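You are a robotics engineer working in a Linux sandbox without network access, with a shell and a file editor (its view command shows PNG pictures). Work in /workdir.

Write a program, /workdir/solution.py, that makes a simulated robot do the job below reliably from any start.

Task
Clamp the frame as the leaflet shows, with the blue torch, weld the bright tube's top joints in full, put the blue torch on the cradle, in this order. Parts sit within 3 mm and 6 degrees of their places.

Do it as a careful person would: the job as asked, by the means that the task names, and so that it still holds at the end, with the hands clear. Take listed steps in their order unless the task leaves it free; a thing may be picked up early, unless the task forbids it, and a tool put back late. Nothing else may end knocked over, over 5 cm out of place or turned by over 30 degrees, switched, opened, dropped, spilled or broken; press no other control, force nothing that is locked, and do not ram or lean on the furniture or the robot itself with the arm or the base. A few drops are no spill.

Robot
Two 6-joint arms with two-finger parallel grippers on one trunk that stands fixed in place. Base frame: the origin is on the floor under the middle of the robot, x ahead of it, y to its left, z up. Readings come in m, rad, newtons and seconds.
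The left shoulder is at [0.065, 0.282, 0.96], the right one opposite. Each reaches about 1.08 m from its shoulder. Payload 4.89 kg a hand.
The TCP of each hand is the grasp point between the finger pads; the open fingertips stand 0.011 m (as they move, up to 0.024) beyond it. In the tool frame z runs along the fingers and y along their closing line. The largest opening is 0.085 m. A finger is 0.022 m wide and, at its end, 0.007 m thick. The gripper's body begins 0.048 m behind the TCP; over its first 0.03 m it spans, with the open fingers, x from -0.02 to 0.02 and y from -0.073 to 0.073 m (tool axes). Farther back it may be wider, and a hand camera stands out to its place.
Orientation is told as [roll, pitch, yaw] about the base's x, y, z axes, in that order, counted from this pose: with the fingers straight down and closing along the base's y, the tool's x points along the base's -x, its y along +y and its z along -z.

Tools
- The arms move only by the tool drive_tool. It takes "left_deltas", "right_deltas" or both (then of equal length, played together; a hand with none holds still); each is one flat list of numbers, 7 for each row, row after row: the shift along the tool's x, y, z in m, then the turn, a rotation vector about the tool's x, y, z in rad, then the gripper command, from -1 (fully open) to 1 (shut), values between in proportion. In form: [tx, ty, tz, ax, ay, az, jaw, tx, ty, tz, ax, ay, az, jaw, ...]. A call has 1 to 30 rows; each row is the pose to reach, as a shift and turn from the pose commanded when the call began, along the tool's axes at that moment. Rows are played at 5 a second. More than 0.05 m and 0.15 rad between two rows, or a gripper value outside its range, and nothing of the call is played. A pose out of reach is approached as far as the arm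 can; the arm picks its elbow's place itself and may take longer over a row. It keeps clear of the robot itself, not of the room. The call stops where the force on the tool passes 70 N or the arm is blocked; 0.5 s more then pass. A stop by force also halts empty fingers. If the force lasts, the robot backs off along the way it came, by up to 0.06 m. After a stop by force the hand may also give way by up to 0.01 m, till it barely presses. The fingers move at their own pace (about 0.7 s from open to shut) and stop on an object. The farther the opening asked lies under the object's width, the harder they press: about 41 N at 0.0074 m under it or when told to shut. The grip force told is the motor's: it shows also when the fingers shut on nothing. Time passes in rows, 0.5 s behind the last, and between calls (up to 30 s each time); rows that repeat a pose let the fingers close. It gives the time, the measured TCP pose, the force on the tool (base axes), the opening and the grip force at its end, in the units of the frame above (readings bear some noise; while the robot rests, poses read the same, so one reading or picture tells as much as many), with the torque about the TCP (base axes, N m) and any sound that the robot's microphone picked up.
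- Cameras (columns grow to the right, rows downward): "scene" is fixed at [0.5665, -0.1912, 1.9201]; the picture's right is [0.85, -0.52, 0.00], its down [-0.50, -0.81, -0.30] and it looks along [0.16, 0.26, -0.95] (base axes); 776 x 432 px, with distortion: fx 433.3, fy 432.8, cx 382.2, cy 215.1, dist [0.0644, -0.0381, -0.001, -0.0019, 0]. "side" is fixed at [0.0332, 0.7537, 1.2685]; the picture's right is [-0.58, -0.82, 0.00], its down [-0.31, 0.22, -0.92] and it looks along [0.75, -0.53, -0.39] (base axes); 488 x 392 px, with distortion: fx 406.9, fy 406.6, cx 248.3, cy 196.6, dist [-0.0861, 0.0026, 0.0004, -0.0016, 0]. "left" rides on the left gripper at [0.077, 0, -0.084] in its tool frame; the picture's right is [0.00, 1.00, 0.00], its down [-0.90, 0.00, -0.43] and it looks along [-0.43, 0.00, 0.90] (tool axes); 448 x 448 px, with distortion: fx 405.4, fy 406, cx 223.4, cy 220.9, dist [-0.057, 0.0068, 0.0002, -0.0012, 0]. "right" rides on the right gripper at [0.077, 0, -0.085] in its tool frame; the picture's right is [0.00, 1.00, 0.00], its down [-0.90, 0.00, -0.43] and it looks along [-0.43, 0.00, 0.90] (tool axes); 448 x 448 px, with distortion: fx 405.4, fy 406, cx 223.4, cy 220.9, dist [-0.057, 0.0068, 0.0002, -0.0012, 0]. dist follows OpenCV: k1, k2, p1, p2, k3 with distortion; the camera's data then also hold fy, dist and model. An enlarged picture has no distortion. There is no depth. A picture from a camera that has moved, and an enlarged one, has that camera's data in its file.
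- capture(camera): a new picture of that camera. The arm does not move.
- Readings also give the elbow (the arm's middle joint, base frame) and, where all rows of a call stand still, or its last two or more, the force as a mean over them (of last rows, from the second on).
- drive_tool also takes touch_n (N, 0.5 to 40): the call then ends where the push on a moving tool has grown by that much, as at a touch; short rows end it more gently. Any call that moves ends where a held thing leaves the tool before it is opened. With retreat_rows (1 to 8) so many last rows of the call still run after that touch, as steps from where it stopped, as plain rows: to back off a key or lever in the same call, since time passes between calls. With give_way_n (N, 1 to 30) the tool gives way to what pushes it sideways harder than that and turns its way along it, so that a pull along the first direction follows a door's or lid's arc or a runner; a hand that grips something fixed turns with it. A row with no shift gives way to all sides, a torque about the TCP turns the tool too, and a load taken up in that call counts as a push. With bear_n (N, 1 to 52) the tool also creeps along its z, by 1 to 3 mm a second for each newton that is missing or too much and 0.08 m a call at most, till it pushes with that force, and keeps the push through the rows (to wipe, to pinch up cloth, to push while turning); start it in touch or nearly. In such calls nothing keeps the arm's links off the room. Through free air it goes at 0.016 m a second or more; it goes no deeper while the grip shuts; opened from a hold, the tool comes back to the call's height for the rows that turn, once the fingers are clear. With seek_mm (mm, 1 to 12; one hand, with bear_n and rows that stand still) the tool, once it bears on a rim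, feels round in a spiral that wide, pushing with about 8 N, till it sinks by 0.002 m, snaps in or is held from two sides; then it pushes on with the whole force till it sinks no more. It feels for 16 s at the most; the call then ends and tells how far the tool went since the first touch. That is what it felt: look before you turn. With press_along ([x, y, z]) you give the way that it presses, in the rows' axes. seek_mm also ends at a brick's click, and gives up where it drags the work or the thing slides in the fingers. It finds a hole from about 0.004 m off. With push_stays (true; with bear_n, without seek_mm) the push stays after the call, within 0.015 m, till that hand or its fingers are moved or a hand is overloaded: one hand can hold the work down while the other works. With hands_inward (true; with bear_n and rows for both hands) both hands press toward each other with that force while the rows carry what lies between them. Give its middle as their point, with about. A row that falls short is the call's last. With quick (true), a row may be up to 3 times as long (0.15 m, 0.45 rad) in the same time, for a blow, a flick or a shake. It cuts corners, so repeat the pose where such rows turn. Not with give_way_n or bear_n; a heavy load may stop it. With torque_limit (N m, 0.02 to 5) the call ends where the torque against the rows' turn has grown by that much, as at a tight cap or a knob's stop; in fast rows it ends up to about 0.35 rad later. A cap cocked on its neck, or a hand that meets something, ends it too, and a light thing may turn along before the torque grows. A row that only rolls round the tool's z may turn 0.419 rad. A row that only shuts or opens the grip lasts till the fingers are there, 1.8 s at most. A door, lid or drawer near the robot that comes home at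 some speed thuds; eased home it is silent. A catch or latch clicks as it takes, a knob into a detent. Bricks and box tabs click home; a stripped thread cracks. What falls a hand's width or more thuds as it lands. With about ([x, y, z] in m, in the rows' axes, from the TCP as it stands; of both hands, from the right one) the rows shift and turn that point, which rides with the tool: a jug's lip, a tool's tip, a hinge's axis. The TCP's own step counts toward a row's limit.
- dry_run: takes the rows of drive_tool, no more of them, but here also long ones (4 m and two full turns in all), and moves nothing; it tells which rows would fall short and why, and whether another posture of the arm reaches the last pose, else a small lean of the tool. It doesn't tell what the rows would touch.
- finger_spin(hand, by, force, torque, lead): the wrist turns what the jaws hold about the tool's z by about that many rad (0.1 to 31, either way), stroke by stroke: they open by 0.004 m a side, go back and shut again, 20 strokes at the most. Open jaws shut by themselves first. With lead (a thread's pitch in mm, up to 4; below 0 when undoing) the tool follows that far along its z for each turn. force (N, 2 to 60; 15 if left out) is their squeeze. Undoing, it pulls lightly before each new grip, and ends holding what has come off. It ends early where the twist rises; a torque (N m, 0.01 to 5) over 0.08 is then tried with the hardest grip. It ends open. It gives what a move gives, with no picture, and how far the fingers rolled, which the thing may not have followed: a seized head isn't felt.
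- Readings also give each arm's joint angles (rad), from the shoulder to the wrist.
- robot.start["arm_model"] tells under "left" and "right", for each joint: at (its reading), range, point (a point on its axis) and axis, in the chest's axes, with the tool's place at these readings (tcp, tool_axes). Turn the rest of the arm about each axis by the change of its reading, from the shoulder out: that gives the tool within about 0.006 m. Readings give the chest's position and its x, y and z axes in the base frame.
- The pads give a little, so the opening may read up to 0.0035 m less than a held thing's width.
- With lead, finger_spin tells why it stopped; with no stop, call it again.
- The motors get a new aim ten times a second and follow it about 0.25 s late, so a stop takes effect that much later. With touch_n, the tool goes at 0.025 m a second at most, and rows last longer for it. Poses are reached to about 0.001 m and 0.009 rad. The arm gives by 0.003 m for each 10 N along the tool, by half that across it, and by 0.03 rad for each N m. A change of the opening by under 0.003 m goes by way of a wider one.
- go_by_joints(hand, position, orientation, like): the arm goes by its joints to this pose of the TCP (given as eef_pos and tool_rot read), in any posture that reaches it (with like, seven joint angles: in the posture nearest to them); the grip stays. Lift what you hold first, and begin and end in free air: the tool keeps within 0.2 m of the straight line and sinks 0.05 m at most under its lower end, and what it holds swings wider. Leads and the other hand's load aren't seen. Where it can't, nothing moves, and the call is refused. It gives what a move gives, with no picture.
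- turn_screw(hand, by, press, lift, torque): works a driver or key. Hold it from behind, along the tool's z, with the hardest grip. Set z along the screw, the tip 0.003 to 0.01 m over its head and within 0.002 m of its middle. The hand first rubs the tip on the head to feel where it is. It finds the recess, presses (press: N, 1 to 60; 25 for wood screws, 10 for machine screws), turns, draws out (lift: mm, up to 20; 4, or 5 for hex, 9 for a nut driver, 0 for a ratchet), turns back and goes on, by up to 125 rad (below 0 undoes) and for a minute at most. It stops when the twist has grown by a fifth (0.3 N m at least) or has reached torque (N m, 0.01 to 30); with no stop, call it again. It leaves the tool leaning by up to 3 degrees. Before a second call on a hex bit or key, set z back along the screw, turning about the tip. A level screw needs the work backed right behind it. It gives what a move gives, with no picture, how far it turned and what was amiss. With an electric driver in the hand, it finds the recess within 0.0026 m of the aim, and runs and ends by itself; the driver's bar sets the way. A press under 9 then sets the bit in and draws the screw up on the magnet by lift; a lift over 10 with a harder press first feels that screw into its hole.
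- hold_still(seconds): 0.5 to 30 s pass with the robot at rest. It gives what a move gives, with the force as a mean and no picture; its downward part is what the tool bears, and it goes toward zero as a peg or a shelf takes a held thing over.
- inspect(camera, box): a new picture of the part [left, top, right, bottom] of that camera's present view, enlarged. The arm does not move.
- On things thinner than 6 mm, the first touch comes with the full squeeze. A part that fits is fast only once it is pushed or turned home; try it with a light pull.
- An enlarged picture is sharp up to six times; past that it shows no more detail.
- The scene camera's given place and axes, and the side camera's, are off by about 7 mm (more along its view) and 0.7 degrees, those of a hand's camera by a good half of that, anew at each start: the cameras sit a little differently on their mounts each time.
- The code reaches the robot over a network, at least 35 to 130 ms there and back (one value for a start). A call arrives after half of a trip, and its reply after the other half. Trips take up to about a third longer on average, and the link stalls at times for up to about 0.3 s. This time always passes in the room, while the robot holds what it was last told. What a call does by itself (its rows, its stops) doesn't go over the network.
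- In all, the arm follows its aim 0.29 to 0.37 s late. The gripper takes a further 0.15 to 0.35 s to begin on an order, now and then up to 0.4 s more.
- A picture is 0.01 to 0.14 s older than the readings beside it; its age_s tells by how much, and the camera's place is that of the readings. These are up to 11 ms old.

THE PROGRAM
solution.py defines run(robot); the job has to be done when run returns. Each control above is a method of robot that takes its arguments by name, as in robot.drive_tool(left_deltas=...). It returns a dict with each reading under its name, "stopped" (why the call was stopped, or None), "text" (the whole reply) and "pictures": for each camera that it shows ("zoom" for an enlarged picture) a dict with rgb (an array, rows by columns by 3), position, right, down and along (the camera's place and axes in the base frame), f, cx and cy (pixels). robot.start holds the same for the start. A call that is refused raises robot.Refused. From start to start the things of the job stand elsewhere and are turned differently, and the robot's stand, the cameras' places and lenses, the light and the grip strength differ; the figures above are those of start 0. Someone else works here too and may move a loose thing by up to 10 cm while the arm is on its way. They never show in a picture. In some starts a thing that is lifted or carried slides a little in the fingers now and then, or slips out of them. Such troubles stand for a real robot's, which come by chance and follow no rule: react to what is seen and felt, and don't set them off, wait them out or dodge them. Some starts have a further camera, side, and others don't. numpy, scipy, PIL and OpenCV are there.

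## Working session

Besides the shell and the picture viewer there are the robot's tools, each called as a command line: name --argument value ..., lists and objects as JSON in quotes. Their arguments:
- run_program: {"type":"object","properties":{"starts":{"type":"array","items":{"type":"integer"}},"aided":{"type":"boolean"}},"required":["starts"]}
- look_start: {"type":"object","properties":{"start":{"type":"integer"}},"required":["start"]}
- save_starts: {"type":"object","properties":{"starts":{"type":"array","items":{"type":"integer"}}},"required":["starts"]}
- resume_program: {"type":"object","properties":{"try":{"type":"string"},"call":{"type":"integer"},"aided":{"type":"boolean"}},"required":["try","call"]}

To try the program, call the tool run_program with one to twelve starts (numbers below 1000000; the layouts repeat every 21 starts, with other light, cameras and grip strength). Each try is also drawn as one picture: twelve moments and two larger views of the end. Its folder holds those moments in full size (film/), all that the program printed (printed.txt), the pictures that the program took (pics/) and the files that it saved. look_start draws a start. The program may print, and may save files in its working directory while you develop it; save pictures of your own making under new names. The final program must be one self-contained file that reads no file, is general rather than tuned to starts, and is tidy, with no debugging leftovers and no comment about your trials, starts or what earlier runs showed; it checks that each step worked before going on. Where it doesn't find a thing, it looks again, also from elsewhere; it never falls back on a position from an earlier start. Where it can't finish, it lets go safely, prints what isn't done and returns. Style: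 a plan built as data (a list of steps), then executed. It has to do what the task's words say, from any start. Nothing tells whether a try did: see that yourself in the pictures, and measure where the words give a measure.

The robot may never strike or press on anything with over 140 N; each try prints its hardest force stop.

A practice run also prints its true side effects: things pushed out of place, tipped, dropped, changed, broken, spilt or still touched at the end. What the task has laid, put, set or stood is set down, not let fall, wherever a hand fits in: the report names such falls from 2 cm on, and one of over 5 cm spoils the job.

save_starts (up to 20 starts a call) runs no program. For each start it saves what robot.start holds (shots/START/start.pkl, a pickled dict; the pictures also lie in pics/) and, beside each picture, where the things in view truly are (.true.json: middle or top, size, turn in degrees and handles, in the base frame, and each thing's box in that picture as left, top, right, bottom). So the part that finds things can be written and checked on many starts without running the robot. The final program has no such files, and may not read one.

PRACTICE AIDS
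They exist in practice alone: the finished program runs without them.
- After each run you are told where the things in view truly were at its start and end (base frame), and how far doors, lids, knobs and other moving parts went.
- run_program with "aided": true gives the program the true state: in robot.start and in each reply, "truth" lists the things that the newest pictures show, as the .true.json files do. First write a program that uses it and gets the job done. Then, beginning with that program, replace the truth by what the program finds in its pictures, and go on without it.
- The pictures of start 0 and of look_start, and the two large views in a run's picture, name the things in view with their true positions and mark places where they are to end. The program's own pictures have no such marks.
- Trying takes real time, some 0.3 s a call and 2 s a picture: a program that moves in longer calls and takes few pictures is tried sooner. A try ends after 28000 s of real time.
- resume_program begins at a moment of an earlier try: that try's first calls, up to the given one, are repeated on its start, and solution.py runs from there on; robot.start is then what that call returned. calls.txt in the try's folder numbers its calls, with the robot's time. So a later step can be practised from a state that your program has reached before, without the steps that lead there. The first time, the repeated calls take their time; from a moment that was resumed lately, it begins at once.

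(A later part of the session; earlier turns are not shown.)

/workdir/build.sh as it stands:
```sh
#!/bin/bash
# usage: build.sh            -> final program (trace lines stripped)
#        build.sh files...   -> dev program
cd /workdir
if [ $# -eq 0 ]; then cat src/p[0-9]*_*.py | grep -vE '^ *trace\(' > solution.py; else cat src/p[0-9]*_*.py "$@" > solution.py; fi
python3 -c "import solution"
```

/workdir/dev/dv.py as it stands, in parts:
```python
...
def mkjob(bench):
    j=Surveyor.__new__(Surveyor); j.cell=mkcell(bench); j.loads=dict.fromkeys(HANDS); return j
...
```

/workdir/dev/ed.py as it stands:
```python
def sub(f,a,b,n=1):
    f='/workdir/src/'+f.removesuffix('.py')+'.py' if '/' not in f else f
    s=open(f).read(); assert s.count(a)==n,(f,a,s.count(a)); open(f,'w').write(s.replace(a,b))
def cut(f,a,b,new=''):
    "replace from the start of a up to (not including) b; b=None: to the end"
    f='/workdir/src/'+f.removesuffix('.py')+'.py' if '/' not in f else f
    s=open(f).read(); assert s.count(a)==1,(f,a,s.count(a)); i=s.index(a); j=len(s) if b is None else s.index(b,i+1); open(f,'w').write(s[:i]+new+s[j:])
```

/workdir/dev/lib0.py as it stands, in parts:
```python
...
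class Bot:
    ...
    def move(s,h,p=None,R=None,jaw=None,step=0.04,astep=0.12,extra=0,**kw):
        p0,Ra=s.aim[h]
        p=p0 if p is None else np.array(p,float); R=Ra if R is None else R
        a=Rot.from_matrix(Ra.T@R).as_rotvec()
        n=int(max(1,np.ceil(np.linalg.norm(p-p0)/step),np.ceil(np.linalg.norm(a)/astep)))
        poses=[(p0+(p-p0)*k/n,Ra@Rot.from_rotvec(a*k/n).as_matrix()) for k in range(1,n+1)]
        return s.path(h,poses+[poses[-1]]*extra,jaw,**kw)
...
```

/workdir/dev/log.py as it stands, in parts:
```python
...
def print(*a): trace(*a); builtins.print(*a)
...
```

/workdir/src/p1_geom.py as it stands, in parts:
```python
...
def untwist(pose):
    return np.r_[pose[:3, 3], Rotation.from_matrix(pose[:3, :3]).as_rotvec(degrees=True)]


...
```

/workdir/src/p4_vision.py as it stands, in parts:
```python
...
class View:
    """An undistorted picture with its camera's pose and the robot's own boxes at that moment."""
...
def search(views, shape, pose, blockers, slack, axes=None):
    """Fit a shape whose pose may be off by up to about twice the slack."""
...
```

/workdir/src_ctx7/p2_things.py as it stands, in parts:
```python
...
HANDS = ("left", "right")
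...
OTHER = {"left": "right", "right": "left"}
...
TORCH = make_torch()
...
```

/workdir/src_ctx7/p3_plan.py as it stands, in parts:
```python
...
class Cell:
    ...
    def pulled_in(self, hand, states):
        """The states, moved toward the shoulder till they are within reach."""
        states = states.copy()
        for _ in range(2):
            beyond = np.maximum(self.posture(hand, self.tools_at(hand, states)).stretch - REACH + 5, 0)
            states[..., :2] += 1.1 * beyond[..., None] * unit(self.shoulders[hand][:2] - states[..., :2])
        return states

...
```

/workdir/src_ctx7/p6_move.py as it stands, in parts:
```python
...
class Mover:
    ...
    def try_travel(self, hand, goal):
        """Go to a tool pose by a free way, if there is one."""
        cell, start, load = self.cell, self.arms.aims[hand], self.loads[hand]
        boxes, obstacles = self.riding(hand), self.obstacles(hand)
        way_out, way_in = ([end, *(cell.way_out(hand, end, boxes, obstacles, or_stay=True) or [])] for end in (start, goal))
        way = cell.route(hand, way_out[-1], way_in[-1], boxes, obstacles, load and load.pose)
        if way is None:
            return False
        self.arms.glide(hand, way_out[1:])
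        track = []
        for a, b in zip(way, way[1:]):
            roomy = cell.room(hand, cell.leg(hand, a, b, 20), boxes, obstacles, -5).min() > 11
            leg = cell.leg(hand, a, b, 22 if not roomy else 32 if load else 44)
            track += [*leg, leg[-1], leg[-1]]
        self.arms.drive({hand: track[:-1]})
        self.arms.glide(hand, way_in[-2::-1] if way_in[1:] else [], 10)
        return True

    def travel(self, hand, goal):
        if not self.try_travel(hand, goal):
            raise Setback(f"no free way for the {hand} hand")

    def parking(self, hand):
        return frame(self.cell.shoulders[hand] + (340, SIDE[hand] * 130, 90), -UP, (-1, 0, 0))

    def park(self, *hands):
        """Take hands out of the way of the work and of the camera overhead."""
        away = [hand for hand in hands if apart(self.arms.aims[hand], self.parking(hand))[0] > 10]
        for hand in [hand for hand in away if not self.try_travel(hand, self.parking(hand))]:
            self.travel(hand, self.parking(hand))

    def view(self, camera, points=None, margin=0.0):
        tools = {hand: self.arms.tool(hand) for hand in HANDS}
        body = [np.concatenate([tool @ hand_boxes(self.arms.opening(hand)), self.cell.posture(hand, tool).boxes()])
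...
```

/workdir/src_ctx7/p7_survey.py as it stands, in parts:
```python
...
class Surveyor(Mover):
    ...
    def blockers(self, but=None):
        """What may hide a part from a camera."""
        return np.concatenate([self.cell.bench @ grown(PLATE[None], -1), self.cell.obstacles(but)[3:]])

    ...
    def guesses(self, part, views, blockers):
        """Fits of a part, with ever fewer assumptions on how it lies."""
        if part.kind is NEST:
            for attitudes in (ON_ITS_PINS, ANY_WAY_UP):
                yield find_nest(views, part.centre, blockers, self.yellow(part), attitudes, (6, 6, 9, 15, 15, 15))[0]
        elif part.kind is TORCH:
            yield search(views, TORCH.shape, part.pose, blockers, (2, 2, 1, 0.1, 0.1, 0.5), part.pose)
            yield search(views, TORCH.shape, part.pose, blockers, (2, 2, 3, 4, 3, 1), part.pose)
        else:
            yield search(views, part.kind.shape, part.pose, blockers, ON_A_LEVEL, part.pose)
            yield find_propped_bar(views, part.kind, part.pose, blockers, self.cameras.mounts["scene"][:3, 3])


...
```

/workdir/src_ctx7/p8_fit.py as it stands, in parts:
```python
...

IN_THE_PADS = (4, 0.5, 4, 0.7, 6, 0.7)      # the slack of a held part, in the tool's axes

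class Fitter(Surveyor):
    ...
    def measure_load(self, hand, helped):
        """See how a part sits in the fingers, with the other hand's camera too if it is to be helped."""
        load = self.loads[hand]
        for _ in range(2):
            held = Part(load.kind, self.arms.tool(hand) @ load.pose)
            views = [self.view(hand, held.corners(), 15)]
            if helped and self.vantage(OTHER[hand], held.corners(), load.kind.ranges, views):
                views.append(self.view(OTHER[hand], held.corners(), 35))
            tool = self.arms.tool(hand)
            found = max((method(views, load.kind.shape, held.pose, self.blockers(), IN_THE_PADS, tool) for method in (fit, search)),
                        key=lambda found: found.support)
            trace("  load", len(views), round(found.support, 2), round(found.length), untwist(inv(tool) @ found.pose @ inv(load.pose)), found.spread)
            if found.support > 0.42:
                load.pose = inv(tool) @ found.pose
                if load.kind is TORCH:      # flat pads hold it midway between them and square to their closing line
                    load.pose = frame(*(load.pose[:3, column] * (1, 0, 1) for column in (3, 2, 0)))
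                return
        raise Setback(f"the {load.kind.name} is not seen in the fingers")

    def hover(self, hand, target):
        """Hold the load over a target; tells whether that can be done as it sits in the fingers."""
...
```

View /workdir/m1.png

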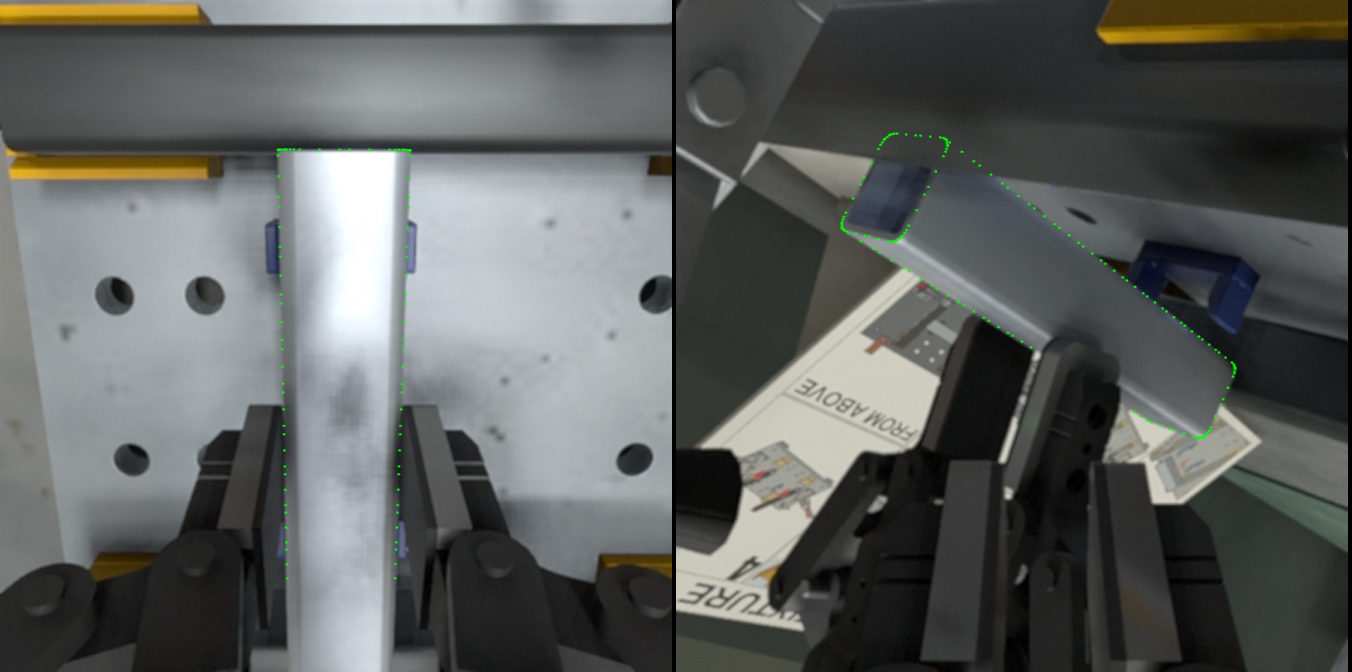

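```bash
cd /workdir && python3 - <<'E'
exec(open('dev/ed.py').read())
sub('p6_move','''        """Take hands out of the way of the work and of the camera overhead."""''','''        """Take hands out of the way of the work and of the camera overhead; tells whether any had to move."""''')
sub('p6_move','''            self.travel(hand, self.parking(hand))

''','''            self.travel(hand, self.parking(hand))
        return bool(away)

''')
sub('p8_fit','''        if way is None:
            return False
        if np.any(np.greater''','''        if way is None:
            return self.park(OTHER[hand]) and self.hover(hand, target)
        if np.any(np.greater''')
sub('p8_fit','''IN_THE_PADS = (4, 0.5, 4, 0.7, 6, 0.7)      # the slack of a held part, in the tool's axes''','''IN_THE_PADS = ((4, 0.5, 4, 0.7, 6, 0.7), (10, 0.5, 8, 0.7, 14, 0.7))      # a held part's slack, firm and slid, in the tool's axes''')
sub('p8_fit','''        for _ in range(2):
            held =''','''        for slack in IN_THE_PADS:
            held =''')
sub('p8_fit','self.blockers(), IN_THE_PADS, tool)','self.blockers(), slack, tool)')
E
grep -h "^  load" runs/025_*/trace.txt runs/022_*/trace.txt | awk '{print $2, $3}' | sort -k2 -n | head -30 | tr '\n' ';'; grep -v "off aim" runs/025_start44/trace.txt 2>/dev/null | tail -5; ls runs/025_start44; grep -h "examine torch\|torch on cradle" runs/025_*/trace.txt | cut -c1-150
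```

```text
2 0.39;2 0.4;2 0.41;2 0.41;2 0.41;2 0.41;2 0.41;1 0.44;2 0.44;2 0.44;1 0.45;2 0.45;2 0.45;2 0.46;2 0.48;2 0.49;2 0.51;2 0.51;2 0.51;2 0.51;2 0.51;2 0.52;2 0.52;2 0.53;2 0.54;2 0.54;2 0.54;2 0.55;2 0.55;2 0.55;calls.txt
film
film.png
pics
printed.txt
solution.py
   examine torch 0.73 929 [ 0.34 -0.04 -0.02 -0.09  0.1  -0.13] [  79.96 -369.8    58.98]
   examine torch 0.75 936 [-0.12 -0.94 -0.53 -0.1   0.09  0.11] [  81.21 -370.37   58.79]
  torch on cradle [-0.56 -1.25 -0.19 -0.2  -0.04  0.2 ]
   examine torch 0.66 936 [-0.53 -0.7  -0.03 -0.1   0.12 -0.13] [  80.74 -370.12   58.96]
   examine torch 0.67 935 [ 0.36 -0.45 -0.72 -0.1   0.13 -0.18] [  81.43 -370.85   59.  ]
  torch on cradle [-0.73 -0.7   0.04  0.09 -0.02 -0.08]
   examine torch 0.72 1007 [ 0.32  0.06 -0.16 -0.09  0.03 -0.04] [  80.36 -369.8    58.84]
   examine torch 0.55 978 [-0.34  0.4  -1.36  0.06  0.21  0.94] [  80.08 -369.4    59.16]
  torch on cradle [ 0.4   0.28  0.32 -8.19 -0.13  0.76]
   examine torch 0.74 960 [ 0.87  0.23 -0.06  0.1   0.14  0.47] [  80.45 -368.53   58.82]
  torch on cradle [ 1.27 -0.09 -0.01 -3.98  0.13  0.19]
   examine torch 0.68 925 [ 0.16 -0.85 -0.18 -0.1   0.07  0.11] [  80.53 -369.59   58.82]
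   examine torch 0.68 940 [ 1.8  -0.86 -0.03 -0.11  0.02 -0.19] [  81.15 -367.82   59.03]
  torch on cradle [ 1.77 -0.63  0.21  0.05  0.05 -0.3 ]
   examine torch 0.7 978 [-0.08 -0.39 -0.26 -0.1   0.12 -0.05] [  80.52 -370.01   58.73]
   examine torch 0.78 934 [ 0.18 -0.03 -0.21 -0.1   0.08 -0.14] [  80.21 -369.85   58.79]
   examine torch 0.79 929 [ 0.3  -0.12 -0.66 -0.1   0.12  0.36] [  81.21 -369.75   58.88]
  torch on cradle [ 0.1  -1.    0.09 -0.11 -0.05 -0.  ]
   examine torch 0.77 925 [ 0.06  0.16 -0.05 -0.11  0.09 -0.06] [  80.05 -370.02   58.95]
   examine torch 0.78 925 [ 0.77 -0.34 -1.2  -0.11  0.03 -0.06] [  80.95 -369.97   58.6 ]
  torch on cradle [ 0.05 -0.9  -0.35 -0.12  0.02 -0.06]
   examine torch 0.76 921 [ 0.28  0.65 -0.18 -0.09  0.09 -0.23] [  79.8  -370.15   58.83]
   examine torch 0.67 901 [ 0.05  0.13 -0.08 -0.1   0.09  0.12] [  79.67 -369.81   58.91]
   examine torch 0.69 918 [ 0.64  0.23  0.01 -0.1   0.06 -0.03] [  80.1  -368.69   59.05]
  torch on cradle [ 1.11 -0.44  0.15 -0.17 -0.02  0.2 ]
   examine torch 0.8 951 [-0.39 -0.56 -0.19 -0.09  0.1  -0.05] [  80.15 -370.08   58.81]
   examine torch 0.82 947 [ 0.2  -0.05 -0.5  -0.1   0.02 -0.01] [  80.41 -370.     59.02]
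  torch on cradle [ 0.08 -0.26  0.21 -0.15  0.05 -0.13]
   examine torch 0.71 996 [-0.04  0.72  0.06 -0.07  0.04  0.32] [  79.35 -370.08   59.06]
   examine torch 0.79 988 [ 1.27 -0.39  0.09 -0.08  0.06  0.13] [  80.39 -368.8    58.87]
  torch on cradle [ 1.27 -1.05 -0.2  -0.37  0.    0.04]
```

```bash
cd /workdir && cat > dev/t_x.py <<'E'
exec(open('dev/dv.py').read())
np.set_printoptions(precision=1)
for s in (4,21,22,23,24,25,26,27,28,29,30):
    run=f'025_start{s}'; L=pickle.load(open(f'runs/{run}/log.pkl','rb')); S=pickle.load(open(f'runs/{run}/states.pkl','rb')); cradle=S[max(S)]['cradle']
    j=mkjob(L[-1]['bench']); j.cell.cradle=cradle; j.cell.leaflet=S[max(S)]['leaflet']; j.cell.levers=L[-1]['levers']
    for n,(a,b) in enumerate(zip(L,L[1:])):
        if all(e['camera'] in HANDS and e['tag'] in ('take the torch','lay the torch on its cradle') and not any(e['loads'].values()) and e['points'] is not None and e['openings'][e['camera']]>0 for e in (a,b)) and L[n-1]['camera']=='scene':
            views=[View(dict(e,rgb=cv2.imdecode(e['rgb'],1)),e['pose'],e['body']) for e in (a,b)]
            t=time.time(); out=[]
            for slack in ((2,2,1,.1,.1,.5),(2,2,1,4,.3,.5),(2,2,3,4,3,1)):
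                f=search(views,TORCH.shape,cradle,j.blockers(),slack,cradle); out.append(f"{f.support:.2f} {untwist(inv(cradle)@f.pose)}")
            print(s,n,a['tag'][:4],' | '.join(out),round(time.time()-t,1))
E
timeout 550 python3 dev/t_x.py
```

```text
4 117 take 0.71 [ 0.   0.   0.  -0.1  0.   0. ] | 0.73 [-0.1  0.1  0.1 -1.1  0.   0.1] | 0.73 [-0.1  0.1  0.1 -1.1  0.   0.2] 3.3
4 141 lay  0.78 [ 1.3 -1.1 -0.2 -0.1  0.  -0. ] | 0.81 [ 1.3 -1.  -0.2 -1.3  0.   0.2] | 0.81 [ 1.3 -1.  -0.2 -1.3  0.   0.2] 3.2
21 108 take 0.74 [ 0.   0.1  0.1 -0.1  0.1 -0. ] | 0.79 [-0.   0.2  0.2 -1.5  0.1  0.2] | 0.79 [-0.   0.2  0.2 -1.6  0.1  0.3] 3.1
21 132 lay  0.74 [-0.5 -1.1 -0.1 -0.1  0.   0.1] | 0.78 [-0.5 -1.1 -0.1 -1.6  0.1  0.4] | 0.78 [-0.5 -1.2 -0.1 -1.7  0.   0.5] 3.1
22 128 take 0.67 [ 0.   0.1  0.1 -0.1  0.1 -0.1] | 0.73 [-0.   0.2  0.3 -1.8  0.1  0.3] | 0.73 [-0.   0.2  0.3 -1.9  0.1  0.3] 2.9
22 154 lay  0.68 [-0.7 -0.7  0.  -0.1  0.1 -0.2] | 0.73 [-0.8 -0.6  0.2 -1.8  0.1  0.1] | 0.73 [-0.8 -0.6  0.2 -1.8  0.1  0.1] 3.0
23 112 take 0.72 [ 0.   0.   0.  -0.1  0.   0. ] | 0.75 [ 0.  -0.  -0.  -1.3  0.   0.3] | 0.75 [ 0.  -0.  -0.  -1.3  0.   0.3] 3.1
23 136 lay  0.75 [ 0.8 -0.1  0.7 -0.1  0.1 -0.8] | 0.79 [ 0.8 -0.   0.6 -1.7  0.2 -0.6] | 0.79 [ 0.8 -0.   0.6 -1.6  0.2 -0.7] 3.0
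23 144 lay  0.74 [ 1.4 -0.2  0.1 -0.1  0.1 -0.4] | 0.78 [ 1.4 -0.1  0.1 -1.7  0.1 -0.1] | 0.78 [ 1.4 -0.1  0.1 -1.7  0.2 -0.2] 3.2
24 111 take 0.68 [ 0.   0.1  0.1 -0.1  0.1 -0. ] | 0.71 [-0.   0.1  0.1 -1.4  0.1  0.2] | 0.71 [-0.   0.1  0.1 -1.4  0.1  0.2] 2.9
24 141 lay  0.69 [ 1.8 -0.6  0.2 -0.1  0.  -0.3] | 0.74 [ 1.7 -0.5  0.4 -1.7  0.   0. ] | 0.74 [ 1.7 -0.5  0.4 -1.7  0.   0. ] 3.1
25 132 take 0.70 [ 0.   0.1  0.1 -0.1  0.1 -0.1] | 0.73 [ 0.   0.1  0.1 -1.3  0.1  0.2] | 0.73 [ 0.   0.1  0.1 -1.4  0.1  0.2] 3.2
26 98 take 0.78 [ 0.   0.1  0.  -0.1  0.  -0. ] | 0.81 [-0.1  0.1  0.1 -1.3  0.   0.3] | 0.81 [-0.1  0.1  0.1 -1.3  0.   0.3] 3.2
26 122 lay  0.79 [ 0.2 -1.   0.1 -0.1  0.  -0.1] | 0.82 [ 0.1 -0.9  0.2 -1.4  0.   0.2] | 0.82 [ 0.1 -1.   0.2 -1.5 -0.   0.3] 3.2
27 109 take 0.78 [ 0.   0.1  0.1 -0.1  0.  -0. ] | 0.82 [-0.   0.2  0.2 -1.4  0.1  0.3] | 0.82 [-0.   0.2  0.2 -1.3  0.1  0.3] 3.1
27 133 lay  0.78 [ 0.1 -0.9 -0.4 -0.1  0.  -0.1] | 0.82 [ 0.  -0.9 -0.3 -1.4  0.   0.3] | 0.82 [ 0.  -1.  -0.4 -1.5 -0.   0.3] 3.2
28 111 take 0.77 [ 0.   0.1  0.1 -0.1  0.  -0. ] | 0.81 [-0.   0.3  0.2 -1.5  0.1  0.3] | 0.81 [-0.   0.3  0.2 -1.6  0.1  0.3] 3.1
29 102 take 0.68 [ 0.   0.1  0.1 -0.1  0.1 -0. ] | 0.72 [-0.   0.1  0.2 -1.5  0.1  0.3] | 0.72 [-0.   0.1  0.2 -1.5  0.1  0.2] 3.3
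29 126 lay  0.68 [ 1.1 -0.4  0.2 -0.1  0.   0.1] | 0.71 [ 1.1 -0.5  0.2 -1.5 -0.   0.5] | 0.71 [ 1.1 -0.6  0.1 -1.7 -0.1  0.6] 3.3
30 104 take 0.80 [ 0.   0.   0.  -0.1  0.  -0. ] | 0.84 [-0.   0.2  0.1 -1.2  0.1  0.2] | 0.84 [-0.   0.2  0.1 -1.3  0.   0.2] 3.3
30 128 lay  0.82 [ 0.1 -0.3  0.2 -0.1  0.  -0.1] | 0.85 [ 0.  -0.2  0.2 -1.4  0.   0.2] | 0.86 [ 0.  -0.2  0.3 -1.3  0.   0.1] 2.9
```

```bash
cd /workdir && python3 - <<'E'
exec(open('dev/ed.py').read())
sub('p7_survey','''            yield search(views, TORCH.shape, part.pose, blockers, (2, 2, 1, 0.1, 0.1, 0.5), part.pose)
''','''            yield search(views, TORCH.shape, self.cell.cradle, blockers, (2, 2, 1, 0.1, 0.1, 0.5), self.cell.cradle)
''')
E
./build.sh dev/log.py dev/main.py
```

```text
(no output)
```

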